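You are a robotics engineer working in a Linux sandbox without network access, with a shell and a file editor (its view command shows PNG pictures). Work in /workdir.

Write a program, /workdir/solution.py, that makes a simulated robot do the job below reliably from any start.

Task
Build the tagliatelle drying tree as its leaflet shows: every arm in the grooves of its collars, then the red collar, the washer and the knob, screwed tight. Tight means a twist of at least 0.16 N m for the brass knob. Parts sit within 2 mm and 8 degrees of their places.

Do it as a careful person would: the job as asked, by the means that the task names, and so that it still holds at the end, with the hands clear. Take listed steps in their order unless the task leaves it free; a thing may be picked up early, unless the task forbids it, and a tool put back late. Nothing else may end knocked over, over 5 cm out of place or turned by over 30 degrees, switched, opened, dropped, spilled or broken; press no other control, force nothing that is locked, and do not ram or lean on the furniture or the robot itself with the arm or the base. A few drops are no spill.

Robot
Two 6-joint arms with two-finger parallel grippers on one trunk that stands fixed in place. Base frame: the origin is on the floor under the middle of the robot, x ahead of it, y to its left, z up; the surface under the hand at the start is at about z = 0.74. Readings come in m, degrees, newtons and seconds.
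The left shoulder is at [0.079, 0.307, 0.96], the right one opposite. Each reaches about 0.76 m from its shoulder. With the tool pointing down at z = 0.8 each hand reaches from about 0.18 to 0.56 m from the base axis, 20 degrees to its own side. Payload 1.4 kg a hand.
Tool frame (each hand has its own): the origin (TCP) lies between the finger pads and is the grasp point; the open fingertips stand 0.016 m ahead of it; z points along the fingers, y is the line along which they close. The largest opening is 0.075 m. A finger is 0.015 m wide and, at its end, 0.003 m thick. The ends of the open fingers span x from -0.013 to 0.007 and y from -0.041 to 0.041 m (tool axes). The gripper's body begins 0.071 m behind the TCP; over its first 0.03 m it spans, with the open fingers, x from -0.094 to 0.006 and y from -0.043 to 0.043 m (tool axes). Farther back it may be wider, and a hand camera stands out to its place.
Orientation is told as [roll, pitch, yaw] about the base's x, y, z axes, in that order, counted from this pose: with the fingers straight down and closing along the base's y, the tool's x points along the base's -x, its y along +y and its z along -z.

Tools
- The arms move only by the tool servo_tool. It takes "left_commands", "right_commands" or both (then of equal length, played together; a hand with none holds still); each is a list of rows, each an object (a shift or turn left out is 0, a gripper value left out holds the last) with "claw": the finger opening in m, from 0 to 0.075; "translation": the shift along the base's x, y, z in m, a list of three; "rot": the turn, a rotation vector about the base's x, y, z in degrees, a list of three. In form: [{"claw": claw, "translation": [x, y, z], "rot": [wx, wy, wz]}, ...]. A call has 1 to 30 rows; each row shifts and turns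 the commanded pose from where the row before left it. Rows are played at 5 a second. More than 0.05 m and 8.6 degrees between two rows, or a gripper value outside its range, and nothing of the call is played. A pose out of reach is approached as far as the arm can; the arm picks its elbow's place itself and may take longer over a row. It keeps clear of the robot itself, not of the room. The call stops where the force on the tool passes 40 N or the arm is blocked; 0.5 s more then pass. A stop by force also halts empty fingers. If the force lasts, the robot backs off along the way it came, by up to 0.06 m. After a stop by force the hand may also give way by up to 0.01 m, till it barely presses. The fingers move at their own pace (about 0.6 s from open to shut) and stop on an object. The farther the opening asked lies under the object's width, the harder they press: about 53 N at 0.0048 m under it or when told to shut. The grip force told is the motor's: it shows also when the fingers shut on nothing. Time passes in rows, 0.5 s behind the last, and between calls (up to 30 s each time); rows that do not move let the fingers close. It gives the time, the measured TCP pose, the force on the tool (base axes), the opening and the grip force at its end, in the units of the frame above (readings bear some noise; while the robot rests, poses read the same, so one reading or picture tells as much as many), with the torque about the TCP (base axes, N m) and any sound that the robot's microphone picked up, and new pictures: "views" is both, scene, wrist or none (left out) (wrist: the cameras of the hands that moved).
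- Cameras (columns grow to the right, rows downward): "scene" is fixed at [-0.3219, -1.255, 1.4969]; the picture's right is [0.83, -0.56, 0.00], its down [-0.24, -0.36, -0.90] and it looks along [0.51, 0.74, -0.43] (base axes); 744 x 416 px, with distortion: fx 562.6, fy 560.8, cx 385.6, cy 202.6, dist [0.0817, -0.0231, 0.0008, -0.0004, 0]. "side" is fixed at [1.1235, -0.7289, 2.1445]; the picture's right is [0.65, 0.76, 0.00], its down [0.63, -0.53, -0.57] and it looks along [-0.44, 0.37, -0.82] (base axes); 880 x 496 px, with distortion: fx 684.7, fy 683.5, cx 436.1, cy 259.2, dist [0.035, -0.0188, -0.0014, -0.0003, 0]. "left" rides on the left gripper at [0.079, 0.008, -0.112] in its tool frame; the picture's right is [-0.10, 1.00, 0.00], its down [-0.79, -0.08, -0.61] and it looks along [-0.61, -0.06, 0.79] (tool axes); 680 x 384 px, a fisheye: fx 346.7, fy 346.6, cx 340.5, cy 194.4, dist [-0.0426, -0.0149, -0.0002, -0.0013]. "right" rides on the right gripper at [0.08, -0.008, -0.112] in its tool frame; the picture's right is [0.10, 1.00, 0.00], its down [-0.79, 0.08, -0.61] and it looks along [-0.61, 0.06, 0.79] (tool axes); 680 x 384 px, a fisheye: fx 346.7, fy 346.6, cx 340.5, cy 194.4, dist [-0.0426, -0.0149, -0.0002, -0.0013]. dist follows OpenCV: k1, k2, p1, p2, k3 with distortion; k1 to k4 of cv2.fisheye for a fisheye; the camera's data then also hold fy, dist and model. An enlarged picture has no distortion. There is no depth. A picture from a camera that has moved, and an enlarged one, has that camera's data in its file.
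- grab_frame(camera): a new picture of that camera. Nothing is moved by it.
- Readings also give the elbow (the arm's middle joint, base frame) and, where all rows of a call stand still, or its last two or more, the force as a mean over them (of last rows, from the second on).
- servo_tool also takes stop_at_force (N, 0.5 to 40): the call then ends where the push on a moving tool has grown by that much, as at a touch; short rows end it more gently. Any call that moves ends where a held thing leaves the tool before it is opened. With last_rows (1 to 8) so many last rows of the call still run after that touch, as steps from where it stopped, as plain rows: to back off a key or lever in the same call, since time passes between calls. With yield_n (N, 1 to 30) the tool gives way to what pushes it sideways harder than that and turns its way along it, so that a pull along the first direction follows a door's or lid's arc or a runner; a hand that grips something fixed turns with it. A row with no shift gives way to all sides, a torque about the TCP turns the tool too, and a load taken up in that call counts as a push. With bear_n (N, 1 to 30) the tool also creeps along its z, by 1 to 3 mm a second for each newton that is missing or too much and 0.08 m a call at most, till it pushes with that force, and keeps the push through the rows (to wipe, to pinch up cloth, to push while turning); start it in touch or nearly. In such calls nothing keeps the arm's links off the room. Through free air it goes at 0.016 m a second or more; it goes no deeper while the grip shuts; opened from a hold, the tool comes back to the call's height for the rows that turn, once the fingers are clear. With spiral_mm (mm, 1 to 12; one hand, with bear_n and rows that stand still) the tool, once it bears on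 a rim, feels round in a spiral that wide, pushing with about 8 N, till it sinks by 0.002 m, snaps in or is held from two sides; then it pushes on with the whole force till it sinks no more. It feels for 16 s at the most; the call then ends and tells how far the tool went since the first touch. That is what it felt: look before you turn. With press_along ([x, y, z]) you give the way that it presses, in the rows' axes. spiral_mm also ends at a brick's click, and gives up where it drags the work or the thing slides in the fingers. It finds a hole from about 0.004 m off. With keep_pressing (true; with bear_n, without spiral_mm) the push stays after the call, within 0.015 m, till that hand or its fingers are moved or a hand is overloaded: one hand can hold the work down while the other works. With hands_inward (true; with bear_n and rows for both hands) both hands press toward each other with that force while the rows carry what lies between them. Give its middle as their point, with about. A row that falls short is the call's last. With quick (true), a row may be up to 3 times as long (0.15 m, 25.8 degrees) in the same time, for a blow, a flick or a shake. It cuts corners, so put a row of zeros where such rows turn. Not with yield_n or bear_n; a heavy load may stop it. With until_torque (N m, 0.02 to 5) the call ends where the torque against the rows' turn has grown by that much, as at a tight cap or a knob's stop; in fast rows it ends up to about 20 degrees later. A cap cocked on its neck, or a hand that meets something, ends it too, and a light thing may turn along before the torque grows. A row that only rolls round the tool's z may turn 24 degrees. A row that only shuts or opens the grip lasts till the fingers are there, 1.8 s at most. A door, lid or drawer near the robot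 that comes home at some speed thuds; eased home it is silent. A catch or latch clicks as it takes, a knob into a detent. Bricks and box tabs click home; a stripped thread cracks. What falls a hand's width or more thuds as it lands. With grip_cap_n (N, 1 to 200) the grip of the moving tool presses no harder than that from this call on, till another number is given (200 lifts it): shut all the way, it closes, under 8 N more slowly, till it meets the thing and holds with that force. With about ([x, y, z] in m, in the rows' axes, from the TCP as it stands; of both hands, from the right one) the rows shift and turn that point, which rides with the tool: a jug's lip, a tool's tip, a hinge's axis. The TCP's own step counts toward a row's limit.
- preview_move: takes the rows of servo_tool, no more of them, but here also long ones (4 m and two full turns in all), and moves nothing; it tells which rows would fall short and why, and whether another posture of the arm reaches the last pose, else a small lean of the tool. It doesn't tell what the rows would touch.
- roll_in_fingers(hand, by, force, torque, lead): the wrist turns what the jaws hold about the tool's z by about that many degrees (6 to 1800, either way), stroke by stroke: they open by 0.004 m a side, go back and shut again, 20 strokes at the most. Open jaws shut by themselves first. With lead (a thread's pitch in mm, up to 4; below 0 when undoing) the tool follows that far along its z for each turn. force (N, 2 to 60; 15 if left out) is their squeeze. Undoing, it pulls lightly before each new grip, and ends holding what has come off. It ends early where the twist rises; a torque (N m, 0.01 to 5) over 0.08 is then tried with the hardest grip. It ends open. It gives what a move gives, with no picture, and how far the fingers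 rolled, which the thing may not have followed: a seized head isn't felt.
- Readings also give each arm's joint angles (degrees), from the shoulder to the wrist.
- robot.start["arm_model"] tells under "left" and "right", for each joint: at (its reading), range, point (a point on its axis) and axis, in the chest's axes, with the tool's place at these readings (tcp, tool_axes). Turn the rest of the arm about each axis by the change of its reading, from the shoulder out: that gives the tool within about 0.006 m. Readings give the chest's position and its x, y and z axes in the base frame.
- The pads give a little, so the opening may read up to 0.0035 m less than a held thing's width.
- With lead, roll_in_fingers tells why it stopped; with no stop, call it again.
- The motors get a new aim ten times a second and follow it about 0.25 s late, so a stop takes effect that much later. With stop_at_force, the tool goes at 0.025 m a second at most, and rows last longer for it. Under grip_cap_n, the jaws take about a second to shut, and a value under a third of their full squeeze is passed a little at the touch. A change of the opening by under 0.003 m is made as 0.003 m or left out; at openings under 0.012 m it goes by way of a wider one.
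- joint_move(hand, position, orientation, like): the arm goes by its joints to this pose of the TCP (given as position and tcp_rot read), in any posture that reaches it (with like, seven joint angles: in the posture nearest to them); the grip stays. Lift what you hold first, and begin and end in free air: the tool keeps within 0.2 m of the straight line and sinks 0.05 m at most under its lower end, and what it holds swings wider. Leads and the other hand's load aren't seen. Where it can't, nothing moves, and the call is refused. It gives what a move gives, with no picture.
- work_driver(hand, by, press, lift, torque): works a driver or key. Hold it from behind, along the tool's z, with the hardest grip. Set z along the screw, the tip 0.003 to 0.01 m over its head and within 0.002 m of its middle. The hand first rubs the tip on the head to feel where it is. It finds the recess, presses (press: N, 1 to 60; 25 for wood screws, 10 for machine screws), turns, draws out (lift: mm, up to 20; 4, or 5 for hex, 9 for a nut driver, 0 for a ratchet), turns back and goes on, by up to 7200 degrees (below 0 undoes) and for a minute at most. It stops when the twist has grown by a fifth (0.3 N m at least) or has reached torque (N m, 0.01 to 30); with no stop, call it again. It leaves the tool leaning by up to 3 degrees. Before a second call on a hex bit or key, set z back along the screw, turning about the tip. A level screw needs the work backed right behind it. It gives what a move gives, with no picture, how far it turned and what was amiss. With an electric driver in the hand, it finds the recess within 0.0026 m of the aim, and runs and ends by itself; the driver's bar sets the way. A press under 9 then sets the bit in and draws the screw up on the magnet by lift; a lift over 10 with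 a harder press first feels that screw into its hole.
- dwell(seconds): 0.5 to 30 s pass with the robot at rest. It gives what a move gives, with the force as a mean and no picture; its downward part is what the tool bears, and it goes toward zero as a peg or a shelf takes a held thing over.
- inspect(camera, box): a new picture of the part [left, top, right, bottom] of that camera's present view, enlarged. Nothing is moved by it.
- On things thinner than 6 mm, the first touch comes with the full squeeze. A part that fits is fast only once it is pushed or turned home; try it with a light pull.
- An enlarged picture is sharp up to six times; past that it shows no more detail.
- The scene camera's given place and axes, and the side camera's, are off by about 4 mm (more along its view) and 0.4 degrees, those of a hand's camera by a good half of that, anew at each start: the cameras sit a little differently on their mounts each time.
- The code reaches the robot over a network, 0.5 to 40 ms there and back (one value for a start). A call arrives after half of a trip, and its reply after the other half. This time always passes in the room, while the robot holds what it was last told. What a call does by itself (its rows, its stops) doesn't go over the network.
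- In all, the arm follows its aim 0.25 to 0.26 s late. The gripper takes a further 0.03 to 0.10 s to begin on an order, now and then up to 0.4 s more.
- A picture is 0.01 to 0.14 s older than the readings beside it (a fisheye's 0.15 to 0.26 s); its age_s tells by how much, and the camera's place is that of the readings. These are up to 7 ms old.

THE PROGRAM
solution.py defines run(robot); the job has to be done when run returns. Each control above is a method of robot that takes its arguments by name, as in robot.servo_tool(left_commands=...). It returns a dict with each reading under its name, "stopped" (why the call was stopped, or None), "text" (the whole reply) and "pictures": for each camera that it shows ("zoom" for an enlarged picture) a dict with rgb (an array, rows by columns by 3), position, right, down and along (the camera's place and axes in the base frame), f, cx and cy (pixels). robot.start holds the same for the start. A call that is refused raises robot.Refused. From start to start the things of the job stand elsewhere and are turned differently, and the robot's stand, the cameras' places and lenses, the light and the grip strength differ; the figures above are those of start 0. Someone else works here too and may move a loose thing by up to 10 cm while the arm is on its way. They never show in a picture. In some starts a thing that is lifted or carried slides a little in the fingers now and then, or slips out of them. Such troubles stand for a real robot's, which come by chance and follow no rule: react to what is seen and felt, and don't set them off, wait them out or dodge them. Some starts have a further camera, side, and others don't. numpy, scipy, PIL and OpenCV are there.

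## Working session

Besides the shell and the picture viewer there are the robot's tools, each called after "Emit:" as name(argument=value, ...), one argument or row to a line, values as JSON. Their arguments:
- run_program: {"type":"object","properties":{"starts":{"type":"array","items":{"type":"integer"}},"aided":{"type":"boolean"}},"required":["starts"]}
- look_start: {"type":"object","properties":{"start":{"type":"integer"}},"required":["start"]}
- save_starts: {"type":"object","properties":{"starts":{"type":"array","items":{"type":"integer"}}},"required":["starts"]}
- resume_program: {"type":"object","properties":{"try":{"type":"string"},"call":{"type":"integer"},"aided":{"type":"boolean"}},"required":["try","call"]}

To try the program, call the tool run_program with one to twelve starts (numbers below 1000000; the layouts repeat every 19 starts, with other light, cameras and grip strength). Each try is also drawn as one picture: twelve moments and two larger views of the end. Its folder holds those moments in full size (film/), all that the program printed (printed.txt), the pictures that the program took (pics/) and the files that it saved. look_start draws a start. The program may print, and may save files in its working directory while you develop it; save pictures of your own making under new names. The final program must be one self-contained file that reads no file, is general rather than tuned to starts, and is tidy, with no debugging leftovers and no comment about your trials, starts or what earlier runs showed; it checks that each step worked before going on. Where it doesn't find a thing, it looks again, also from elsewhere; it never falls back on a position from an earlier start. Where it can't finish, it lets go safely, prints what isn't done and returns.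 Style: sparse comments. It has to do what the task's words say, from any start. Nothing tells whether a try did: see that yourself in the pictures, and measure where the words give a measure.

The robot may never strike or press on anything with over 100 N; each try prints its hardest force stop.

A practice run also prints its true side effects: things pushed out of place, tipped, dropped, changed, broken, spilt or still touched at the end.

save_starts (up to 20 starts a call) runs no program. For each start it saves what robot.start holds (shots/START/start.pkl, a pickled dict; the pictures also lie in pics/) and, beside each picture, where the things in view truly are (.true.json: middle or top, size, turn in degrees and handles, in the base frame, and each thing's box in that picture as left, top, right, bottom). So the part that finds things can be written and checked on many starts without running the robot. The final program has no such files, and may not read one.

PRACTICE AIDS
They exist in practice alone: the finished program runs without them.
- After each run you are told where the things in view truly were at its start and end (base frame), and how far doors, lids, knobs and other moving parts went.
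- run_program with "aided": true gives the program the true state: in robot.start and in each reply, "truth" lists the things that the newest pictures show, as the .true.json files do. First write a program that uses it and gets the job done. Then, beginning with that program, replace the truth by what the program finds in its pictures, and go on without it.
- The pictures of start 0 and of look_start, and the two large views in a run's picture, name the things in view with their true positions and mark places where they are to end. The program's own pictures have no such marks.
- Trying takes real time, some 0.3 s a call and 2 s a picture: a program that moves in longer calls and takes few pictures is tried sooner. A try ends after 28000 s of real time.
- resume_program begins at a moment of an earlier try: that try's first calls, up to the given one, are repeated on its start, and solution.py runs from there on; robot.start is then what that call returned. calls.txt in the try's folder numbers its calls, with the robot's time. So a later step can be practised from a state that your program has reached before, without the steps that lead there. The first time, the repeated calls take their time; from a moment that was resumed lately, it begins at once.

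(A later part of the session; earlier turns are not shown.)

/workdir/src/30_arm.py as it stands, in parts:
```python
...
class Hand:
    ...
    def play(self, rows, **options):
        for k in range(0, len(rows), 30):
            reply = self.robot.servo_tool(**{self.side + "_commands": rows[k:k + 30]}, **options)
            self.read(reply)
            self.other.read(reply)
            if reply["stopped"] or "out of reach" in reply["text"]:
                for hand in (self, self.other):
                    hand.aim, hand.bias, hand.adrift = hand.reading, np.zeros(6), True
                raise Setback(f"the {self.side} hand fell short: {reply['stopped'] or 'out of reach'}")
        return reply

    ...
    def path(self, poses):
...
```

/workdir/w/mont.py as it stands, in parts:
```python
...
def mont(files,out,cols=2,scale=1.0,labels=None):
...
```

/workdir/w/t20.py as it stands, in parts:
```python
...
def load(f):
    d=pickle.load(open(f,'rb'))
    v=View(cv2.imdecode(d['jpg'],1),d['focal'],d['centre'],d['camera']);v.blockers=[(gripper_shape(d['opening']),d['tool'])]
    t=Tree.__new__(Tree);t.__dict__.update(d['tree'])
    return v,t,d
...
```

```bash
cd /workdir && cat src/10_shape.py src/20_view.py src/50_tree.py
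```

```text
# ---------------------------------------------------------------- shapes

def circle(radius, start=0.0, end=2 * np.pi, count=48):
    a = np.linspace(start, end, count, endpoint=end - start < 6)
    return radius * np.c_[np.cos(a), np.sin(a)]


class Shape:
    """Convex pieces, and the edges of theirs that can show in a picture."""

    def __init__(self):
        self.pieces = []
        self.edges = np.zeros((0, 4, 3))
        self.sharp = np.zeros(0, bool)

    def loft(self, rings, marked=None):
        a = np.asarray(rings, float)
        b = np.roll(a, -1, 1)
        side = unit(np.cross(b[:-1] - a[1:], b[1:] - a[:-1]))
        for k, faces in enumerate(side):
            normals = np.vstack([faces, UP, -UP])
            self.pieces.append((normals, (normals @ a[k:k + 2].reshape(-1, 3).T).max(1)))
        faces = np.concatenate([[0 * a[0] - UP], side, [0 * a[0] + UP]])
        self.add_edges(a, b, faces[:-1], faces[1:], np.repeat(np.arange(len(a)) == marked, a.shape[1]))
        self.add_edges(a[:-1], a[1:], np.roll(side, 1, 1), side)
        return self

    def add_edges(self, a, b, n1, n2, sharp=False):
        new = np.stack(np.broadcast_arrays(a, b, n1, n2), -2).reshape(-1, 4, 3)
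        crease = (new[:, 2] * new[:, 3]).sum(1) < 0.45
        self.edges = np.vstack([self.edges, new])
        self.sharp = np.r_[self.sharp, crease | sharp]

    def prism(self, outline, low, high):
        return self.loft([np.c_[outline, np.full(len(outline), z)] for z in (low, high)])

    def turned(self, profile, count=48):
        return self.loft([np.c_[circle(r * MM, count=count), np.full(count, z * MM)] for r, z in profile])

    def hole(self, radius, z, facing=1):
        ring = np.c_[circle(radius, count=24), np.full(24, z)]
        self.add_edges(ring, np.roll(ring, -1, 0), UP * facing, UP * facing, sharp=True)
        return self

    def shoulders(self, low, high, yaw):
        half = np.arccos(GROOVE_WIDTH / 2 / COLLAR_RADIUS)
        for a in (yaw + np.pi / 2, yaw - np.pi / 2):
            self.prism(circle(COLLAR_RADIUS, a - half, a + half, 15), low, high)
        return self

    def hides(self, points, eye, grow):
        hidden = np.zeros(len(points), bool)
        for normals, offsets in self.pieces:
            along = (eye - points) @ normals.T
            t = (offsets + grow - points @ normals.T) / np.where(along == 0, 1e-12, along)
            enter = np.where(along < 0, t, 0).max(1)
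            leave = np.where(along >= 0, t, 1).min(1)
            hidden |= np.maximum(enter, 0) < np.minimum(leave, 1)
        return hidden

    def distance(self, points):
        return min((points @ normals.T - offsets).max(1).min() for normals, offsets in self.pieces)

    def cloud(self, spacing=4 * MM):
        points = np.vstack([np.linspace(a, b, int(length(b - a) / spacing) + 2) for a, b, _, _ in self.edges])
        return points[np.unique(np.rint(points / spacing), axis=0, return_index=True)[1]]

    def join(self, other, T):
        for normals, offsets in other.pieces:
            normals = normals @ T[:3, :3].T
            self.pieces.append((normals, offsets + normals @ T[:3, 3]))
        edges = other.edges @ T[:3, :3].T
        edges[:, :2] += T[:3, 3]
        self.edges, self.sharp = np.vstack([self.edges, edges]), np.r_[self.sharp, other.sharp]
        return self

    def outline(self, eye, count, in_view):
        """Visible edge points: places, directions, and outward normals (zero on creases)."""
        a, b, n1, n2 = self.edges.transpose(1, 0, 2)
        front1, front2 = ((eye - a) * n1).sum(1) > 0, ((eye - a) * n2).sum(1) > 0
        rim = front1 != front2
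        seen = length(np.cross(unit(a - eye), unit(b - eye))) * (rim | front1 & self.sharp)
        total = np.cumsum(seen)
        at = (np.arange(8 * count) + 0.5) / (8 * count) * total[-1]
        k = np.searchsorted(total, at)
        points = b[k] + (a[k] - b[k]) * ((total[k] - at) / (seen[k] + 1e-12))[:, None]
        keep = np.flatnonzero(in_view(points))
        keep = keep[::len(keep) // count + 1]
        keep = keep[~self.hides(points[keep], eye, -0.1 * MM)]
        return points[keep], unit(b - a)[k][keep], ((n1 + n2) * rim[:, None])[k][keep]


def collar_shape(height, grooved):
    top = height - GROOVE_DEPTH * grooved
    shape = Shape().prism(circle(COLLAR_RADIUS), GROOVE_DEPTH, top).shoulders(0, GROOVE_DEPTH, 0)
    shape.hole(5.7 * MM, top).hole(5.7 * MM, GROOVE_DEPTH, -1)
    return shape.shoulders(top, height, TWIST) if grooved else shape


def slab(long, wide, corner, height):
    def outline(inset, z):
        arcs = [circle(corner - inset, k * np.pi / 2, (k + 1) * np.pi / 2, 6) + np.multiply(side, middle)
                for k, side in enumerate([(1, 1), (-1, 1), (-1, -1), (1, -1)])]
        return np.c_[np.vstack(arcs), np.full(24, z)] * MM

    middle = [long / 2 - corner, wide / 2 - corner]
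    return Shape().loft([outline(0.45, 0), outline(0, 0.7), outline(0, height - 0.7), outline(0.45, height)], marked=2)


def foot_shape(grooved):
    shape = Shape().turned([(84, 2), (85, 3), (85, 22.4), (84, 25), (81.5, 26)], 72)
    shape.turned([(30, 26), (30, 32), (19.5, 37.5), (14, 70), (16, 97.7), (21, 106), (21, FIRST_SEAT / MM)], 32)
    shape.turned([(4, FIRST_SEAT / MM), (4, 271), (2.8, 273)], 24)
    return shape.shoulders(FIRST_SEAT, FIRST_SEAT + GROOVE_DEPTH, 0) if grooved else shape


@lru_cache(50)
def gripper_shape(opening):
    shape = Shape()
    for side in (1, -1):
        shape.loft([(np.array([[near, inner, z], [near, outer, z], [far, outer, z], [far, inner, z]]) * MM
                     + [0, opening / 2, 0])[::side] * [1, side, 1] for z, near, far, inner, outer in FINGER])
    shape.pieces.append((np.vstack([np.eye(3), -np.eye(3)]), np.array([9, 66, -54, 94, 66, 200]) * MM))
    return shape


class Kind:
    """A kind of part. Its origin is the middle of its underside; grip is where the TCP holds it.

    Each tint gives ranges of log brightness, red over green and green over blue against the table's.
    """

    def __init__(self, name, shape, size, rise, grip, squeeze, *tints):
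        self.name, self.shape, self.squeeze, self.tints = name, shape, squeeze, tints
        self.long, self.width, self.height = np.multiply(size, MM)
        self.rise, self.grip = rise * MM, np.array([-grip[0], 0, grip[1]]) * MM
        self.cloud, self.middle, self.gain = shape.cloud(), UP * self.height / 2, 1

    def lowest(self, T):
        return apply(T, self.cloud)[:, 2].min()


WHITE = [(0.1, 2), (0.08, 0.24), (-0.24, -0.05)]
ARM = Kind("arm", slab(260, 24, 5.9, 8).hole(4.6 * MM, 8 * MM), (260, 24, 8), 5, (60, 11.5), 60,
           [(0.05, 1.2), (0.28, 0.44), (0.1, 0.32)])
COLLAR = Kind("collar", collar_shape(22 * MM, True), (42, 42, 22), 19, (3, 21), 25,
              [(-1.2, 0.4), (0.46, 0.72), (0.1, 0.36)])
RED = Kind("red collar", collar_shape(15 * MM, False), (42, 42, 15), 15, (3, 20), 25,
           [(-1.5, 0.5), (0.78, 1.5), (-0.2, 0.12)])
WASHER = Kind("washer", Shape().turned([(12, 0), (12, 1.7)], 72).hole(4.35 * MM, 1.7 * MM),
              (24, 24, 1.7), 1.7, (6.5, 11), 40, [(-0.6, 2), *WHITE[1:]])
KNOB = Kind("knob", Shape().turned([(10, 0), (10, 7)]).turned(
    [(14.3, 7), (16.2, 7.8), (17, 9.7), (17, 20.5), (16.5, 21.8), (15.2, 22.3)]).hole(4.2 * MM, 0, -1),
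    (34, 34, 22.3), 22.3, (3, 23), 25, [(-1, 2), (0.12, 0.5), (0.3, 1.3)], [(0.5, 2), (0.1, 0.3), (0.02, 0.3)])
TRAY = Kind("tray", slab(240, 220, 10, 17), (240, 220, 17), 0, (0, 0), 0, WHITE)
KNOB.middle = UP * 14 * MM
WASHER.gain = 2  # Steel on the white tray has faint edges.
TRAY.cloud = np.vstack([TRAY.cloud, slab(233, 213, 7, 17).cloud()])
PEG = Kind("peg", Shape().turned([(7, -9), (7, 0)], 12), (14, 14, 0), 0, (0, 0), 0)
STEPS = [ARM, COLLAR] * 5 + [ARM, RED, WASHER, KNOB]
TOP_ARM = STEPS.index(RED) - 1
FOOT, PLAIN_FOOT = foot_shape(True), foot_shape(False)
ARM_HOLE = Shape().hole(4.6 * MM, 8 * MM)
ROD = Shape().turned([(3.9, -60), (3.9, -2), (2.8, 0)], 24)
HAND_CLOUD = np.vstack([gripper_shape(0).cloud(8 * MM), [0.095, 0, -0.112], [0.08, 0.02, -0.112], [0.08, -0.02, -0.112],
                        apply(pose([-0.042, 0, -0.2]), slab(104, 132, 10, 146).cloud(15 * MM))])
FOOT_CLOUD = FOOT.cloud(7 * MM)
# ---------------------------------------------------------------- seeing

FINEST = 0.1 * MM
CONTRAST = np.array([[1 / 3, 2, 0], [1 / 3, -2, 1.5], [1 / 3, 0, -1.5]])


class View:
    """An enlarged hand-camera picture with the camera's pose."""

    def __init__(self, rgb, focal, centre, camera):
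        self.focal, self.centre, self.camera = focal, np.asarray(centre), camera
        self.rgb = rgb  # dev
        self.size = np.array(rgb.shape[1::-1])
        smooth = cv2.GaussianBlur(rgb.astype(np.float32), (0, 0), 0.7) + 12
        self.tones = np.dstack([smooth, cv2.GaussianBlur(smooth, (0, 0), 4)])
        self.blockers, self.gain = [], 1

    @property
    def eye(self):
        return self.camera[:3, 3]

    def move_to(self, tool, mount):
        self.camera, self.blockers = tool @ mount, [(self.blockers[0][0], tool)]

    def pixels(self, points):
        p = (points - self.eye) @ self.camera[:3, :3]
        return p[..., :2] / np.maximum(p[..., 2:], 1e-3) * self.focal + self.centre

    def inside(self, pixels, margin=3):
        return ((pixels > margin) & (pixels < self.size - margin)).all(-1)

    def sample(self, image, pixels):
        at = pixels.astype(np.float32)
        return cv2.remap(image, at[..., 0], at[..., 1], cv2.INTER_LINEAR, borderMode=cv2.BORDER_REPLICATE)

    def colours(self):
        """Log brightness about the picture's median, log red over green, log green over blue."""
        r, g, b = np.log(self.tones[..., :3] - 8).transpose(2, 0, 1)
        return g - np.median(g), r - g, g - b

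    def clear(self, points, others=(), grow=0.7 * MM):
        free = self.inside(self.pixels(points))
        for shape, T in [*self.blockers, *others]:
            back = inverse(T)
            free[free] = ~shape.hides(apply(back, points[free]), apply(back, self.eye), grow)
        return free

    def contour(self, shape, T, others=(), count=400):
        """Edge pixels of a shape at T, steps across the edges, and their motion in such steps per pose step."""
        in_view = lambda points: self.inside(self.pixels(apply(T, points)))
        points, tangents, outward = shape.outline(apply(inverse(T), self.eye), count, in_view)
        points = apply(T, points)
        keep = self.clear(points, others)
        points, tangents, outward = points[keep], tangents[keep] @ T[:3, :3].T, outward[keep] @ T[:3, :3].T
        at = self.pixels(points)
        normal = unit(self.pixels(points + 1e-5 * tangents) - at)[:, ::-1] * [-1, 1]
        slope = np.stack([((self.pixels(points + 1e-6 * e) - at) * normal).sum(1) for e in np.eye(3)], 1) / 1e-6
        step = np.where((slope * outward).sum(1) < 0, -1, 1) * np.maximum(length(slope) * FINEST, 1)
        slope = slope / step[:, None]
        return at, normal * step[:, None], np.c_[slope, np.cross(points - T[:3, 3], slope)]

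    def edge_strength(self, at, normal, reach):
        steps = np.arange(-reach - 1, reach + 2)[None, :, None] * normal[:, None]
        side = normal[:, None, ::-1] * [-1, 1]
        strip = np.mean([self.sample(self.tones, at[:, None] + steps + k * side) for k in (-3, -1.5, 0, 1.5, 3)], 0)
        change = (strip[:, 2:, :3] - strip[:, :-2, :3]) / strip[:, 1:-1, 3:]
        return self.gain * length(change @ CONTRAST) * self.inside(at[:, None] + steps[:, 1:-1], 1)


class Fit:
    """A pose with its information matrix; support is the share of the contour found in the picture."""

    def __init__(self, T, info=None, support=0.0, span=0.0):
        self.T, self.info, self.support = T, info, support
        self.evidence = (support - 0.45) * span


def best_fit(*fits):
    return max(fits, key=lambda f: f.support)


def spread(shift, tilt, yaw, height=None):
    """Pose covariance from deviations in mm and degrees."""
    return np.diag(np.square([shift * MM, shift * MM, (shift if height is None else height) * MM,
                              tilt * DEG, tilt * DEG, yaw * DEG]))


def along(ray, shift):
    """Pose covariance of a shift along a ray."""
    return np.pad(np.outer(ray, ray), (0, 3)) * shift ** 2


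def edge_peaks(strength, keep=4):
    left, mid, right = strength[:, :-2], strength[:, 1:-1], strength[:, 2:]
    peak = np.where((mid > left) & (mid >= right), mid, 0)
    fine = np.clip(0.5 * (right - left) / np.maximum(2 * mid - left - right, 1e-6), -0.5, 0.5)
    k = np.argsort(-peak, 1)[:, :keep]
    peak = np.take_along_axis(peak, k, 1)
    weight = peak ** 2 / (peak ** 2 + 0.07 ** 2) * np.sqrt(peak / (peak[:, :1] + 1e-6))
    return k + np.take_along_axis(fine, k, 1) - (mid.shape[1] - 1) / 2, weight


def search(view, shape, T, cov, others):
    """The pose within the spread cov whose contour lies best on edges."""
    at, normal, J = view.contour(shape, T, others, 250)
    if len(at) < 15:
        return T
    root = np.linalg.cholesky(cov)
    J = J @ root
    wide = np.percentile(length(J), 80)
    reach = int(np.clip(3 * wide, 6, 110))
    strength = view.edge_strength(at, normal, reach)
    strength = (strength ** 2 / (strength ** 2 + 0.15 ** 2)).astype(np.float32)
    rng = np.random.default_rng(0)
    tries = rng.normal(size=(4000, 6)) * 1.2
    stiff = J.T @ J / len(J)
    for blur in np.geomspace(np.clip(wide / 6, 1.5, 8), 1.2, 5):
        field = cv2.dilate(strength, np.ones((1, 2 * int(blur) + 1), np.uint8))
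        field = cv2.GaussianBlur(field, (int(blur) * 4 + 1, 1), blur * 0.7)
        k = np.clip(np.rint(tries @ J.T).astype(int) + reach, 0, 2 * reach)
        score = field[np.arange(len(J)), k].mean(1) - 0.004 * (tries ** 2).sum(1)
        best = tries[np.argsort(-score)[:40]]
        jitter = np.linalg.cholesky(np.linalg.inv(stiff / (0.6 * blur) ** 2 + 6 * np.eye(6)))
        tries = np.vstack([best, np.repeat(best, 30, 0) + rng.normal(size=(1200, 6)) @ jitter.T])
    return nudged(T, root @ best[0])


def fit(view, shape, guess, cov, others=(), start=None):
    """Locates a shape near a guessed pose."""
    T = search(view, shape, guess, cov, others) if start is None else start
    prior = np.linalg.inv(cov)
    for reach, widths in ((10, (4, 3, 2)), (6, (2, 1.5, 1.2)), (5, (1.2, 1, 1))):
        at, normal, J = view.contour(shape, T, others)
        if len(at) < 20:
            return Fit(guess, np.zeros((6, 6)))
        offsets, weights = edge_peaks(view.edge_strength(at, normal, reach))
        step, away = np.zeros(6), gap(T, guess)
        for width in np.repeat(widths, 2):
            miss = offsets - (J @ step)[:, None]
            like = weights * np.exp(-0.5 * (miss / width) ** 2)
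            share = like / (like.sum(1, keepdims=True) + 0.25) * 0.3 / width ** 2
            info = (J * share.sum(1)[:, None]).T @ J
            step += np.linalg.solve(info + prior, J.T @ (share * miss).sum(1) - prior @ (away + step))
        T = nudged(T, step)
    span = len(at) * np.median(length(np.diff(at, axis=0)))
    return Fit(T, info, (weights * np.exp(-0.5 * (miss / 1.5) ** 2)).max(1).mean(), span)


def fit_widely(view, shape, guess, cov, others=(), good=0.7, tries=10):
    """Like fit, from several beginnings until one is good."""
    best = fit(view, shape, guess, cov, others)
    draws = np.random.default_rng(1).multivariate_normal(np.zeros(6), cov, tries)
    for step in draws:
        if best.support > good:
            break
        T = fit(view, shape, nudged(guess, step), cov / 2, others).T
        other = fit(view, shape, guess, cov, others, search(view, shape, T, cov / 9, others))
        best = best_fit(best, other)
    return best


def fit_any_yaw(view, shape, guess, cov, others=(), step=2.5 * DEG):
    """Like fit, for a part whose turn about its axis is unknown."""
    T = fit(view, shape, guess, cov, others).T
    turns = [T @ upright([0, 0, 0], a) for a in np.arange(0, np.pi, step)]
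    scores = []
    for S in turns:
        at, normal, _ = view.contour(shape, S, others, 500)
        strength = view.edge_strength(at, normal, 3).max(1) if len(at) else np.zeros(1)
        scores.append((strength ** 2 / (strength ** 2 + 0.1 ** 2)).mean())
    scores = np.array(scores)
    peaks = np.flatnonzero((scores >= np.roll(scores, 1)) & (scores >= np.roll(scores, -1)))
    fits = [fit(view, shape, pose(guess[:3, 3], guess[:3, :3] @ T[:3, :3].T @ turns[k][:3, :3]), cov, others, turns[k])
            for k in peaks[np.argsort(-scores[peaks])[:3]]]
    return best_fit(*fits)


def notch_turn(view, T, others):
    """The turn about its axis that puts a collar's notches where its lower rim differs from its side in colour."""
    angles = np.arange(0, 360, 1.5) * DEG
    outward = np.c_[np.cos(angles), np.sin(angles), 0 * angles]
    rim, side = (apply(T, outward * COLLAR_RADIUS + UP * z * MM) for z in (1.5, 5))
    facing = (outward @ T[:3, :3].T * unit(view.eye - rim))[:, :2].sum(1)
    weight = np.clip(facing - 0.15, 0, 0.4) * view.clear(rim, others, 0) * view.clear(side, others, 0)
    tones = np.log(view.sample(view.tones, view.pixels(np.array([rim, side])))[..., :3])
    contrast = length((tones[0] - tones[1]) @ CONTRAST)
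    notched = np.abs(np.sin(angles - angles[:120, None])) < GROOVE_WIDTH / 2 / COLLAR_RADIUS
    return angles[np.argmax(notched @ (weight * (contrast ** 2 / (contrast ** 2 + 0.3 ** 2) - 0.5)))]


def fit_part(view, kind, guess, cov, others=()):
    """Locates a part near a guessed pose, however it is turned about its axis."""
    seen = fit_widely(view, kind.shape, guess, cov, others, good=0.65, tries=4)
    if kind is RED and not fallen(seen.T):
        seen.T = seen.T @ upright([0, 0, 0], notch_turn(view, seen.T, others))
        seen = fit(view, kind.shape, seen.T, spread(0.5, 0.5, 0.3), others, seen.T)
    elif kind in (ARM, COLLAR, RED):
        start = guess if kind is ARM else seen.T
        turned = fit_any_yaw(view, kind.shape, start, cov, others, (0.7 if kind is ARM else 2.5) * DEG)
        seen = turned if turned.support > seen.support + 0.015 else seen
    return seen
# ---------------------------------------------------------------- the tree

class Tree:
    """The foot and the parts seated on it; newest is the pose of one on the rod that is not yet checked."""

    def __init__(self, place):
        self.place, self.yaw, self.yaws, self.newest = place, None, [], None
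        TREE.append(self)  # dev

    @property
    def level(self):
        return len(self.yaws)

    @property
    def tip(self):
        return self.place + UP * ROD_TIP

    @staticmethod
    def height(level):
        return FIRST_SEAT + sum(kind.rise for kind in STEPS[:level])

    @property
    def seat(self):
        return self.place + UP * self.height(self.level)

    def parts(self, foot=None):
        foot = pose(self.place) if foot is None else foot
        return [(kind, foot @ upright(UP * self.height(level), yaw))
                for level, (kind, yaw) in enumerate(zip(STEPS, self.yaws))]

    def wanted(self):
        """The turn at which the next part drops into its groove, leaning toward the leaflet's angle."""
        if not self.yaws:
            return self.yaw
        groove = self.yaws[-1] + TWIST * (STEPS[self.level] is ARM)
        return groove + np.clip(wrap(self.yaw + TWIST * (self.level // 2) - groove), -1.2 * DEG, 1.2 * DEG)

    def shapes(self, foot=None):
        foot = pose(self.place) if foot is None else foot
        return [(PLAIN_FOOT, foot)] + [(kind.shape, T) for kind, T in self.parts(foot)]

    def cloud(self):
        clouds = [FOOT_CLOUD + self.place] + [apply(T, kind.cloud) for kind, T in self.parts()]
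        if self.newest is not None:
            clouds.append(apply(self.newest, STEPS[self.level].cloud))
        return np.vstack(clouds)

    def accept(self):
        self.yaws.append(yaw_of(self.newest))
        self.newest = None

    def sight(self, view, others=(), shift=1.5, place=None):
        """Fits the trunk; the arms only count as things in the way."""
        foot = pose(self.place if place is None else place)
        trunk = Shape().join(PLAIN_FOOT, np.eye(4))
        for kind, T in self.parts(np.eye(4)):
            if kind is not ARM:
                trunk.join(kind.shape, T)
        arms = [(ARM.shape, T) for kind, T in self.parts(foot) if kind is ARM]
        cov = jitter(view, foot[:3, 3], shift, 0.15) + spread(shift / 2, 0.02, 0.01, 0.2)
        cov[5], cov[:, 5], cov[5, 5] = 0, 0, 1e-8
        return fit(view, trunk, foot, cov, [*arms, *others])

    def sight_tip(self, view, others):
        """The place of the rod's tip, and whether the tree shows. The rod's own edges have the last word."""
        trunk = self.sight(view, others)
        foot = trunk.T if trunk.support > 0.35 else pose(self.place)
        guess = foot @ pose(UP * ROD_TIP)
        rod = fit(view, ROD, guess, spread(0.7, 0.1, 0.01, 0.4), [*others, *self.shapes(foot)[1:]])
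        say(f'  rod {trunk.support:.2f} {rod.support:.2f}', (guess[:3, 3] - self.tip) * 1e3, gap(rod.T, guess)[:3] * 1e3)  # dev
        return (rod.T if rod.support > 0.4 else guess)[:3, 3], trunk.support > 0.35

    def follow_turn(self, view, foot):
        """Takes up a turn of the whole tree, told by its arms."""
        crown = Shape()
        for kind, T in self.parts(np.eye(4)):
            crown.join(kind.shape, T)
        cov = spread(1, 0.2, 1.5)
        still = fit(view, crown, foot, cov)
        seen = fit_any_yaw(view, crown, foot, cov, step=1.5 * DEG)
        angle = wrap(yaw_of((seen if seen.support > still.support + 0.05 else still).T))
        say(f'turn {still.support:.2f} {seen.support:.2f} {angle / DEG:.1f}')  # dev
        if abs(angle) > 1.5 * DEG:
            self.yaw, self.yaws = self.yaw + angle, [yaw + angle for yaw in self.yaws]
```

```bash
cd /workdir && cat w/mont.py && python3 - <<'E'
import json,glob
d='runs/052_start219'
calls=[l.split() for l in open(d+'/calls.txt') if 'inspect' in l]
fs=sorted(glob.glob(d+'/pics/*_zoom.json'))
import numpy as np
for f,c in zip(fs,calls):
    if float(c[1])>900 and float(c[1])<1120:
        j=json.load(open(f)); print(c[0],c[1],f.split('/')[-1],round(j['f']),np.round(j['position'],3))
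E
awk '$2>940 && $2<1060' runs/052_start219/calls.txt | tr '\n' ';' | sed 's/servo_tool/s/g; s/inspect/I/g'
```

```text
import sys,cv2,numpy as np
def mont(files,out,cols=2,scale=1.0,labels=None):
    ims=[]
    for i,f in enumerate(files):
        im=cv2.imread(f) if isinstance(f,str) else f.copy()
        if im is None: im=np.zeros((100,100,3),np.uint8)
        im=cv2.resize(im,None,fx=scale,fy=scale,interpolation=cv2.INTER_AREA if scale<1 else cv2.INTER_CUBIC)
        lab=labels[i] if labels else (f[-32:] if isinstance(f,str) else str(i))
        cv2.putText(im,lab,(4,14),0,0.45,(0,0,0),3);cv2.putText(im,lab,(4,14),0,0.45,(0,255,255),1)
        ims.append(im)
    h=max(i.shape[0] for i in ims);w=max(i.shape[1] for i in ims)
    rows=(len(ims)+cols-1)//cols
    M=np.zeros((rows*h,cols*w,3),np.uint8)
    for k,im in enumerate(ims):
        M[k//cols*h:k//cols*h+im.shape[0],k%cols*w:k%cols*w+im.shape[1]]=im
    cv2.imwrite(out,M)
if __name__=='__main__':
    mont(sys.argv[4:],sys.argv[1],int(sys.argv[2]),float(sys.argv[3]))
433 904.4 482_zoom.json 429 [ 0.43  -0.249  0.944]
435 914.8 484_zoom.json 1736 [ 0.464 -0.357  0.831]
440 921.2 489_zoom.json 1872 [ 0.473 -0.342  0.819]
444 933.1 494_zoom.json 1110 [ 0.406 -0.14   1.078]
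445 933.2 495_zoom.json 1936 [0.278 0.255 1.147]
447 937.6 497_zoom.json 1113 [ 0.404 -0.14   1.08 ]
448 937.7 498_zoom.json 1917 [0.278 0.254 1.147]
450 940.1 500_zoom.json 1112 [ 0.408 -0.138  1.06 ]
451 940.2 501_zoom.json 1934 [0.278 0.254 1.147]
454 945.4 504_zoom.json 1093 [ 0.435 -0.152  1.04 ]
460 957.8 510_zoom.json 878 [ 0.304 -0.037  1.053]
462 965.1 512_zoom.json 429 [ 0.271 -0.305  0.949]
464 970.1 514_zoom.json 2537 [ 0.23  -0.307  0.846]
476 987.7 527_zoom.json 429 [ 0.206 -0.213  1.08 ]
477 989.4 528_zoom.json 429 [ 0.206 -0.213  1.08 ]
479 994.6 530_zoom.json 429 [ 0.292 -0.305  1.019]
481 998.8 532_zoom.json 429 [ 0.242 -0.357  1.064]
483 1003.0 534_zoom.json 429 [ 0.278 -0.368  1.107]
485 1006.8 536_zoom.json 429 [ 0.302 -0.444  1.036]
487 1011.6 538_zoom.json 429 [ 0.253 -0.28   1.088]
488 1013.0 539_zoom.json 429 [ 0.253 -0.28   1.088]
490 1017.2 541_zoom.json 429 [ 0.392 -0.374  1.08 ]
492 1022.4 543_zoom.json 429 [0.242 0.352 1.061]
494 1027.1 545_zoom.json 429 [0.279 0.36  1.11 ]
496 1030.7 547_zoom.json 429 [0.306 0.441 1.035]
498 1034.9 550_zoom.json 429 [0.248 0.277 1.087]
500 1039.2 552_zoom.json 429 [0.23  0.258 1.13 ]
502 1043.5 554_zoom.json 429 [0.387 0.371 1.083]
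507 1054.0 559_zoom.json 429 [ 0.206 -0.214  1.079]
509 1058.8 561_zoom.json 893 [ 0.303 -0.041  1.07 ]
512 1069.5 564_zoom.json 875 [0.305 0.015 1.072]
514 1075.0 566_zoom.json 429 [ 0.239 -0.359  1.064]
516 1079.1 568_zoom.json 429 [ 0.276 -0.367  1.109]
518 1082.7 570_zoom.json 429 [ 0.301 -0.446  1.035]
520 1087.4 572_zoom.json 429 [ 0.252 -0.28   1.087]
521 1088.7 573_zoom.json 429 [ 0.252 -0.28   1.087]
523 1093.1 576_zoom.json 429 [ 0.394 -0.373  1.082]
525 1099.4 578_zoom.json 429 [0.239 0.352 1.061]
527 1103.9 580_zoom.json 429 [0.278 0.362 1.11 ]
529 1107.2 582_zoom.json 429 [0.308 0.442 1.038]
531 1111.6 584_zoom.json 429 [0.246 0.277 1.087]
533 1115.7 586_zoom.json 429 [0.228 0.259 1.13 ]
450 940.1 s I;451 940.2 s I;452 943.7 s s;453 945.4 s s;454 945.4 s I;455 948.7 s s;456 949.7 s s;457 951.0 s s;458 952.6 s s;459 957.8 s s;460 957.8 s I;461 965.1 s s;462 965.1 s I;463 970.1 s s;464 970.1 s I;465 972.5 s s;466 973.7 s s;467 974.8 s s;468 977.0 s s;469 977.9 s s;470 978.6 s s;471 979.4 s s;472 980.3 s s;473 981.3 s s;474 983.0 s s;475 987.7 s s;476 987.7 s I;477 989.4 s I;478 994.6 s s;479 994.6 s I;480 998.7 s s;481 998.8 s I;482 1003.0 s s;483 1003.0 s I;484 1006.8 s s;485 1006.8 s I;486 1011.6 s s;487 1011.6 s I;488 1013.0 s I;489 1017.2 s s;490 1017.2 s I;491 1022.4 s s;492 1022.4 s I;493 1027.1 s s;494 1027.1 s I;495 1030.7 s s;496 1030.7 s I;497 1034.9 s s;498 1034.9 s I;499 1039.2 s s;500 1039.2 s I;501 1043.5 s s;502 1043.5 s I;503 1046.7 s s;504 1047.4 s s;505 1050.5 s s;506 1054.0 s s;507 1054.0 s I;508 1058.8 s s;509 1058.8 s I;
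```

```bash
cd /workdir/runs/052_start219/pics && python3 ../../../w/mont.py /workdir/w/m.png 2 0.9 512_zoom.png 514_zoom.png 530_zoom.png 534_zoom.png; python3 -c "
import cv2
for n in (512,514,530,534): print(cv2.imread(f'{n}_zoom.png').shape)"; ls ../film
```

```text
(680, 680, 3)
(680, 680, 3)
(680, 680, 3)
(680, 680, 3)
00_0s.png
01_43s.png
02_86s.png
03_140s.png
04_213s.png
05_306s.png
06_435s.png
07_604s.png
08_840s.png
09_983s.png
10_1154s.png
11_1327s.png
```

View /workdir/w/m.png

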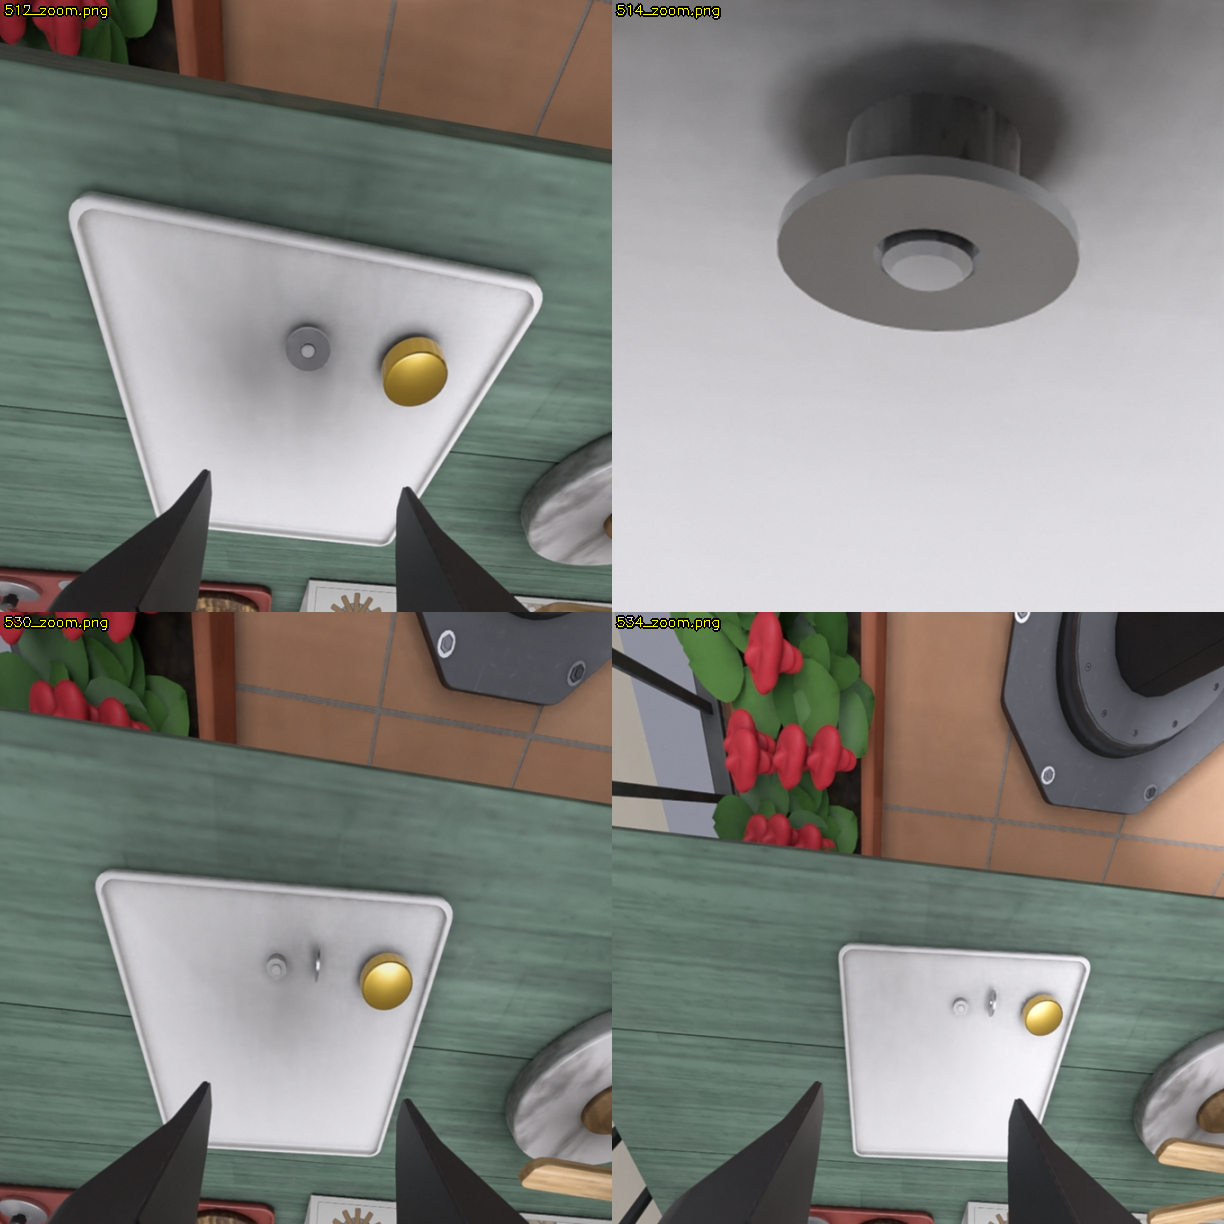

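```bash
cd /workdir && cat w/mk.sh w/x3.py w/dev.py && bash w/mk.sh w/x3.py && wc -l solution.py
```

```text
#!/bin/bash
cd /workdir; : > solution.py
for f in src/[0-8]*.py w/dev.py "$@"; do cat $f >> solution.py; printf '\n\n' >> solution.py; done
python3 -m py_compile solution.py
def run(robot): guarded(robot,_run)
import pickle,time,os,traceback
np.set_printoptions(precision=2,suppress=True,linewidth=200)
class Spy:
    def __init__(s,robot): s.r=robot;s.start=robot.start;s.Refused=robot.Refused;s.n=0;s.last=robot.start;s.truth=robot.start.get('truth');s.log=[]
    def __getattr__(s,name):
        f=getattr(s.r,name)
        def g(**k):
            r=f(**k);s.n+=1
            if 'left_position' in r: s.last=r
            if r.get('truth'): s.truth=r['truth']
            s.log.append((s.n,name,k,{a:b for a,b in r.items() if a not in('pictures',)}))
            if r.get('stopped'): say('  [stop',r['stopped'],']')
            for line in r['text'].split('\n'):
                if 'sound' in line or 'hear' in line or 'micro' in line: say('  [',line,']')
            return r
        return g
def draw(view,items,crop=None,size=680,others=()):
    im=view.rgb[:,:,::-1].copy(); pts=[]
    for shape,T in items: pts.append(view.contour(shape,T,others,500)[0])
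    for p,col in zip(pts,[(255,255,0),(0,255,255),(255,0,255),(0,255,0)]*9):
        for x in p: cv2.circle(im,(int(x[0]*16),int(x[1]*16)),11,col,-1,cv2.LINE_AA,4)
    return im
SPY=[None];TREE=[]
def snap(name,view,items,others=()):
    os.makedirs('dbg',exist_ok=True);cv2.imwrite(f'dbg/{SPY[0].n:04d}_{name}.jpg',draw(view,items,others=others))
    os.makedirs('views',exist_ok=True);pickle.dump(dict(jpg=cv2.imencode('.jpg',view.rgb,[cv2.IMWRITE_JPEG_QUALITY,97,cv2.IMWRITE_JPEG_SAMPLING_FACTOR,cv2.IMWRITE_JPEG_SAMPLING_FACTOR_444])[1],focal=view.focal,centre=view.centre,camera=view.camera,tool=view.blockers[0][1],opening=view.opening,poses=[T for _,T in items],truth=SPY[0].truth,tree=TREE and dict(TREE[-1].__dict__)),open(f'views/{SPY[0].n:04d}_{name}.pkl','wb'))
def say(*a):
    with open('log.txt','a') as f: print(SPY[0].n,f"{SPY[0].last['time_s']:.0f}s",*a,file=f)
def mmdeg(g): return np.r_[g[:3]*1e3,np.degrees(g[3:])].round(2)
def truth(name=None):
    return [(t['name'].split()[0],t['centre'],t['foot_top_z'][0],t['yaw'],t['tilt']) for t in SPY[0].truth or [] if name is None or name in t['name']]
def checkpoint(job,name):
    def strip(h):
        x={k:v for k,v in h.__dict__.items() if k not in('chain','lens','robot','other')};x['chain']=h.chain.__dict__;x['lens']={k:v for k,v in h.lens.items() if k!='rgb'}
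        x['load']=h.load and (h.load[0].name,h.load[1]);return x
    d=dict(job.__dict__);d['left'],d['right']=strip(job.left),strip(job.right);d['tree']=job.tree.__dict__;del d['hands']
    d['things']=[(t.kind.name,t.T,t.merit) for t in job.things]
    d['dropped']=[k.name for k in job.dropped]
    pickle.dump((SPY[0].n,d),open(f'cp_{SPY[0].n}.pkl','wb'));say('checkpoint',name)
def restore(robot,path):
    n,d=pickle.load(open(path,'rb'));SPY[0].n=n;K={k.name:k for k in STEPS+[TRAY,PEG]}
    job=Job.__new__(Job);job.__dict__.update(d)
    for s in('left','right'):
        h=Hand.__new__(Hand);h.__dict__.update(d[s]);h.chain=Chain.__new__(Chain);h.chain.__dict__.update(d[s]['chain']);h.robot=robot
        h.load=h.load and (K[h.load[0]],h.load[1]);setattr(job,s,h)
    job.hands=job.left,job.right;job.left.other,job.right.other=job.right,job.left
    job.tree=Tree.__new__(Tree);job.tree.__dict__.update(d['tree']);TREE.append(job.tree)
    job.things=[Thing(K[k],T,m) for k,T,m in d['things']]
    job.dropped={K[k] for k in d.get('dropped',[])}
    return job
def true_top(tree):
    t=[t for t in truth() if t[2]>.8 and t[0]!='marble'];f=truth('marble')
    if not t or not f: return ''
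    t=max(t,key=lambda t:t[2]);return f"| TRUE {t[0]} above {(t[2]-tree.seat[2])*1e3:.0f} off ideal {wrap((t[3]-15*(t[0]=='grooved')-f[0][3]-30*(tree.level//2))*DEG)/DEG:.0f} tilt {t[4]}"
def knob_truth():
    t=[t for t in SPY[0].truth or [] if 'knob' in t['name']];f=truth('marble');r=truth('red')
    return (t and (t[0]['foot_top_z'][0],t[0]['yaw']),f and (f[0][1][:2],f[0][3]),r and r[0][3])
_run=run
def guarded(robot,f):
    robot=SPY[0]=Spy(robot)
    try: f(robot)
    except Exception: say(traceback.format_exc());print(traceback.format_exc()[-600:])
    finally: pickle.dump([(n,a,k,{x:y for x,y in r.items() if x!='text' or r.get('stopped')}) for n,a,k,r in robot.log],open('log.pkl','wb'))
2232 solution.py
```

Emit:
run_program(
  starts=[219,211],
  aided=true,
)

```text
start 219: the program ran to its end; ended at 1637 s after 828 calls; force stops 0; side effects: none; picture: runs/053_start219/film.png
truly, at the start (base frame, m): marble tree foot middle [0.48, -0.012, 0.876], turned -96.0 degrees; drying arm middle [0.469, 0.373, 0.761], turned -1.0 degrees; drying arm middle [0.468, 0.325, 0.761], turned -1.0 degrees; drying arm middle [0.467, 0.277, 0.761], turned -1.0 degrees; drying arm middle [0.466, 0.229, 0.761], turned -1.0 degrees; drying arm middle [0.465, 0.181, 0.761], turned -1.0 degrees; drying arm middle [0.464, 0.133, 0.761], turned -1.0 degrees; grooved collar middle [0.618, -0.327, 0.751], turned -9.0 degrees; grooved collar middle [0.526, -0.366, 0.756], turned -42.0 degrees; grooved collar middle [0.459, -0.228, 0.756], turned -112.0 degrees; grooved collar middle [0.457, -0.295, 0.756], turned -17.0 degrees; grooved collar middle [0.454, -0.363, 0.756], turned -62.0 degrees; red top collar middle [0.535, -0.214, 0.752], turned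 45.0 degrees; wide washer middle [0.385, -0.293, 0.755], turned -92.0 degrees; brass knob middle [0.388, -0.234, 0.756], turned 97.0 degrees; collar tray middle [0.457, -0.295, 0.748], turned -92.0 degrees
truly, at the end (base frame, m): marble tree foot middle [0.48, -0.012, 0.876], turned -96.0 degrees; drying arm middle [0.481, -0.011, 0.981], turned 55.0 degrees; drying arm middle [0.481, -0.012, 0.957], turned 23.0 degrees; drying arm middle [0.481, -0.012, 0.933], turned -9.0 degrees; drying arm middle [0.481, -0.012, 0.91], turned -38.0 degrees; drying arm middle [0.481, -0.012, 0.886], turned -66.0 degrees; drying arm middle [0.48, -0.012, 0.862], turned -95.0 degrees; grooved collar middle [0.48, -0.012, 0.921], turned -24.0 degrees; grooved collar middle [0.48, -0.012, 0.969], turned 39.0 degrees; grooved collar middle [0.481, -0.012, 0.874], turned -81.0 degrees; grooved collar middle [0.481, -0.012, 0.898], turned -52.0 degrees; grooved collar middle [0.481, -0.012, 0.945], turned 7.0 degrees; red top collar middle [0.48, -0.012, 0.99], turned 55.0 degrees; wide washer middle [0.48, -0.012, 0.998], turned -66.0 degrees; brass knob middle [0.48, -0.012, 1.01], turned -154.0 degrees; collar tray middle [0.457, -0.296, 0.748], turned -92.0 degrees
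The tree is built; its knob took a twist of 0.38 N m.

start 211: the program ran to its end; ended at 2021 s after 802 calls; force stops 0; side effects: none; picture: runs/053_start211/film.png
truly, at the start (base frame, m): marble tree foot middle [0.596, -0.029, 0.876], turned -75.0 degrees; drying arm middle [0.579, 0.362, 0.761], turned -1.0 degrees; drying arm middle [0.579, 0.314, 0.761], turned -1.0 degrees; drying arm middle [0.578, 0.266, 0.761], turned -1.0 degrees; drying arm middle [0.577, 0.218, 0.761], turned -1.0 degrees; drying arm middle [0.576, 0.17, 0.761], turned -1.0 degrees; drying arm middle [0.575, 0.122, 0.761], turned -1.0 degrees; grooved collar middle [0.746, -0.387, 0.751], turned -8.0 degrees; grooved collar middle [0.54, -0.477, 0.751], turned 14.0 degrees; grooved collar middle [0.511, -0.202, 0.756], turned 70.0 degrees; grooved collar middle [0.565, -0.285, 0.756], turned -15.0 degrees; grooved collar middle [0.565, -0.353, 0.756], turned -60.0 degrees; red top collar middle [0.637, -0.217, 0.752], turned -70.0 degrees; wide washer middle [0.493, -0.285, 0.755], turned -90.0 degrees; brass knob middle [0.433, -0.362, 0.754], turned 173.0 degrees; collar tray middle [0.565, -0.285, 0.748], turned -90.0 degrees
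truly, at the end (base frame, m): marble tree foot middle [0.598, -0.027, 0.876], turned -76.0 degrees; drying arm middle [0.598, -0.027, 0.957], turned 46.0 degrees; drying arm middle [0.598, -0.027, 0.933], turned 17.0 degrees; drying arm middle [0.598, -0.027, 0.909], turned -14.0 degrees; drying arm middle [0.598, -0.028, 0.886], turned -45.0 degrees; drying arm middle [0.598, -0.028, 0.862], turned -75.0 degrees; drying arm middle [0.598, -0.027, 0.981], turned 76.0 degrees; grooved collar middle [0.597, -0.028, 0.945], turned 31.0 degrees; grooved collar middle [0.598, -0.027, 0.969], turned 61.0 degrees; grooved collar middle [0.597, -0.027, 0.874], turned 119.0 degrees; grooved collar middle [0.598, -0.028, 0.898], turned -30.0 degrees; grooved collar middle [0.597, -0.027, 0.921], turned 0.0 degrees; red top collar middle [0.598, -0.027, 0.99], turned -104.0 degrees; wide washer middle [0.471, -0.101, 0.741], turned -88.0 degrees; brass knob middle [0.433, -0.364, 0.754], turned 170.0 degrees; collar tray middle [0.566, -0.285, 0.748], turned -90.0 degrees
Not finished: the washer was not gripped. Not yet in place: washer, knob.
```

```bash
cd /workdir && cp w/final_2.py solution.py; head -30 runs/053_start211/log.txt | cut -c1-220; grep -n "SETBACK\|checkpoint" runs/053_start211/log.txt | cut -c1-160 | head -60; echo; grep -n "SETBACK" runs/053_start219/log.txt; awk '/checkpoint add_part12/{p=1} p{print; n++} n>14{exit}' runs/053_start219/log.txt | cut -c1-200
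```

```text
19 32s calibrated right [598.53 -32.65] [2.65 8.57 3.19 1.57 1.73 0.93 2.01 2.   1.84] 
   fingers [0.07 0.17 0.06] [ 0.65 -1.49  2.09] wrist [-2.88  0.21  1.01] tool [-0.45  0.51 -0.05]
21 37s survey t0.57 c0.66 c0.65 c0.63 c0.68 c0.60 r0.77 w0.73 k0.77
21 37s foot to [ 0.6  -0.03  0.74] from [ 0.6  -0.03  0.74]
21 37s checkpoint ready_right_hand0
39 76s calibrated left [596.73 -30.91] [0.91 1.28 2.21 5.61 2.28 5.44 3.47 7.82] 
   fingers [0.11 0.17 0.05] [-2.96  0.43  6.57] wrist [ 2.9   2.64 -5.57] tool [-0.02 -0.11 -0.3 ]
39 76s left sees [-1.8   1.74  0.  ]
42 84s check tree 0.83 [-0.35 -0.15 -0.89] [('marble', [0.596, -0.029, 0.876], 0.74, -75.0, 0)]
42 84s checkpoint ready_left_hand0
45 93s groove 0.83 -74.39427598220107 [('marble', [0.596, -0.029, 0.876], 0.74, -75.0, 0)]
47 98s groove 0.77 -73.82941193826778 [('marble', [0.596, -0.029, 0.876], 0.74, -75.0, 0)]
49 104s survey a0.75 a0.87 a0.81 a0.77 a0.87 a0.79 a0.38
51 113s survey a0.77 a0.73 a0.70 a0.76 a0.31 c0.45 r0.51
51 113s SETBACK there is no way to the arm at [0.58 0.12 0.76]
56 126s check tree 0.83 [-0.32  0.3  -0.55] [('marble', [0.596, -0.029, 0.876], 0.74, -75.0, 0)]
59 135s survey a0.73 a0.80 a0.66 a0.69 a0.76
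59 135s grasp [ 0.12 14.07 42.   42.    4.92]
61 143s close 0.93 [-4.57 -0.08 -3.86  1.42 -0.92  0.18]
65 149s gripped 0.0231 [-0.39 -0.27 -1.06  0.1   0.05 -0.1 ]
67 151s load 0.90 [ 0.08  0.49 -0.32  0.46  0.04  0.32] tilt 1.1 open 0.0231
67 151s checkpoint picked0
72 166s load 0.87 [ 0.21 -0.16 -0.05  0.18  0.03 -0.14] tilt 0.8 open 0.0231
72 166s   rod 0.78 0.00 [ 0.83 -0.58  3.  ] [0. 0. 0.]
73 166s   rod 0.83 0.73 [-1.78  1.05 -1.25] [-0.55 -0.47  0.25]
73 166s side 0.93 depth 1.36 rise 1.40 hole [-4.43  0.12  8.16]
75 171s load 0.87 [ 0.01 -0.04 -0.03 -0.04  0.01 -0.04] tilt 1.6 open 0.0231
75 171s   rod 0.80 0.00 [-0.38  1.02 -0.45] [0. 0. 0.]
76 171s   rod 0.83 0.73 [-1.66  0.97 -0.99] [-0.56 -0.49  0.27]
76 171s side 0.94 depth 0.01 rise -0.43 hole [-2.03 -0.57 15.64]
5:21 37s checkpoint ready_right_hand0
10:42 84s checkpoint ready_left_hand0
15:51 113s SETBACK there is no way to the arm at [0.58 0.12 0.76]
22:67 151s checkpoint picked0
40:88 202s checkpoint add_part1
46:97 233s checkpoint picked1
64:124 282s checkpoint add_part2
70:134 309s checkpoint picked2
96:160 357s checkpoint add_part3
102:169 387s checkpoint picked3
120:189 427s checkpoint add_part4
122:192 438s SETBACK there is no way to the arm at [0.58 0.12 0.76]
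130:206 473s checkpoint picked4
148:226 516s checkpoint add_part5
154:237 548s checkpoint picked5
176:260 591s checkpoint add_part6
178:263 601s SETBACK there is no way to the arm at [0.58 0.12 0.76]
186:279 640s checkpoint picked6
204:299 679s checkpoint add_part6
213:313 722s checkpoint add_part7
221:323 755s checkpoint picked7
239:343 791s checkpoint add_part8
241:346 802s SETBACK there is no way to the arm at [0.58 0.12 0.76]
249:362 842s checkpoint picked8
267:382 881s checkpoint add_part8
276:395 920s checkpoint add_part9
283:405 958s checkpoint picked9
313:434 1010s checkpoint add_part10
315:437 1022s SETBACK there is no way to the arm at [0.58 0.12 0.76]
323:453 1068s checkpoint picked10
345:477 1121s checkpoint add_part10
354:490 1162s checkpoint add_part11
362:504 1215s checkpoint picked11
380:525 1256s checkpoint add_part12
386:535 1278s checkpoint picked12
403:557 1328s checkpoint add_part12
405:560 1339s SETBACK there is no way to the washer at [ 0.52 -0.11  0.74]
412:573 1382s SETBACK the washer was not gripped
421:593 1441s SETBACK the washer was not gripped
430:613 1499s SETBACK the washer was not gripped
439:635 1562s SETBACK the washer was not gripped
448:656 1621s SETBACK the washer was not gripped
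457:676 1674s SETBACK the washer was not gripped
466:698 1736s SETBACK the washer was not gripped
475:719 1797s SETBACK the washer was not gripped
484:740 1857s SETBACK the washer was not gripped
493:760 1908s SETBACK the washer was not gripped
500:776 1949s SETBACK the washer was not gripped
509:796 2007s SETBACK the washer was not gripped

435:564 1169s SETBACK the knob was not gripped on the rod
469 983s checkpoint add_part12
471 990s survey t0.67 w0.70 k0.82
471 990s grasp [ 0.1   0.   34.   46.   13.29]
473 996s close 0.89 [-0.25  0.18  0.27 -0.59 -0.03  0.39]
476 1001s gripped 0.0229 [ 0.75  0.49  0.15  0.09 -0.17  0.19]
478 1003s load 0.92 [0.31 0.12 0.05 0.21 0.01 0.24] tilt 0.7 open 0.0229
478 1003s checkpoint picked12
483 1019s load 0.84 [ 0.34 -0.01 -0.21  0.05 -0.06 -0.01] tilt 1.4 open 0.0229
483 1019s   rod 0.68 0.83 [-0.01  0.1  -1.08] [-0.16  0.38  0.94]
484 1019s   rod 0.73 0.93 [-0.44 -0.18 -1.73] [ 0.09 -0.6   0.63]
484 1019s side 0.73 depth 0.14 rise 0.03 hole [-4.16 -0.13 13.55]
486 1023s load 0.82 [ 0.18  0.01 -0.08  0.02 -0.05 -0.03] tilt 1.6 open 0.0229
486 1023s   rod 0.72 0.84 [ 0.83 -0.79 -1.28] [-0.09  0.34  0.93]
487 1023s   rod 0.74 0.94 [-0.18 -0.33 -1.83] [ 0.1  -0.6   0.62]
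487 1023s side 0.68 depth -0.08 rise 0.08 hole [-3.53 -0.01 12.77]
```

```bash
cd /workdir && python3 - <<'E'
import cv2,glob,sys
sys.path.insert(0,'w')
from mont import mont
d='runs/053_start211/dbg/'
r=cv2.imread(d+'room.png'); r=cv2.resize(r[::-1,::-1],None,fx=2.4,fy=2.4,interpolation=cv2.INTER_NEAREST)
fs=sorted(glob.glob(d+'*_cal.jpg'))[:8]
mont([r]+[fs[i] for i in (0,1,2,4,5)],'w/m.png',3,0.62)
E
```

```text
(no output)
```

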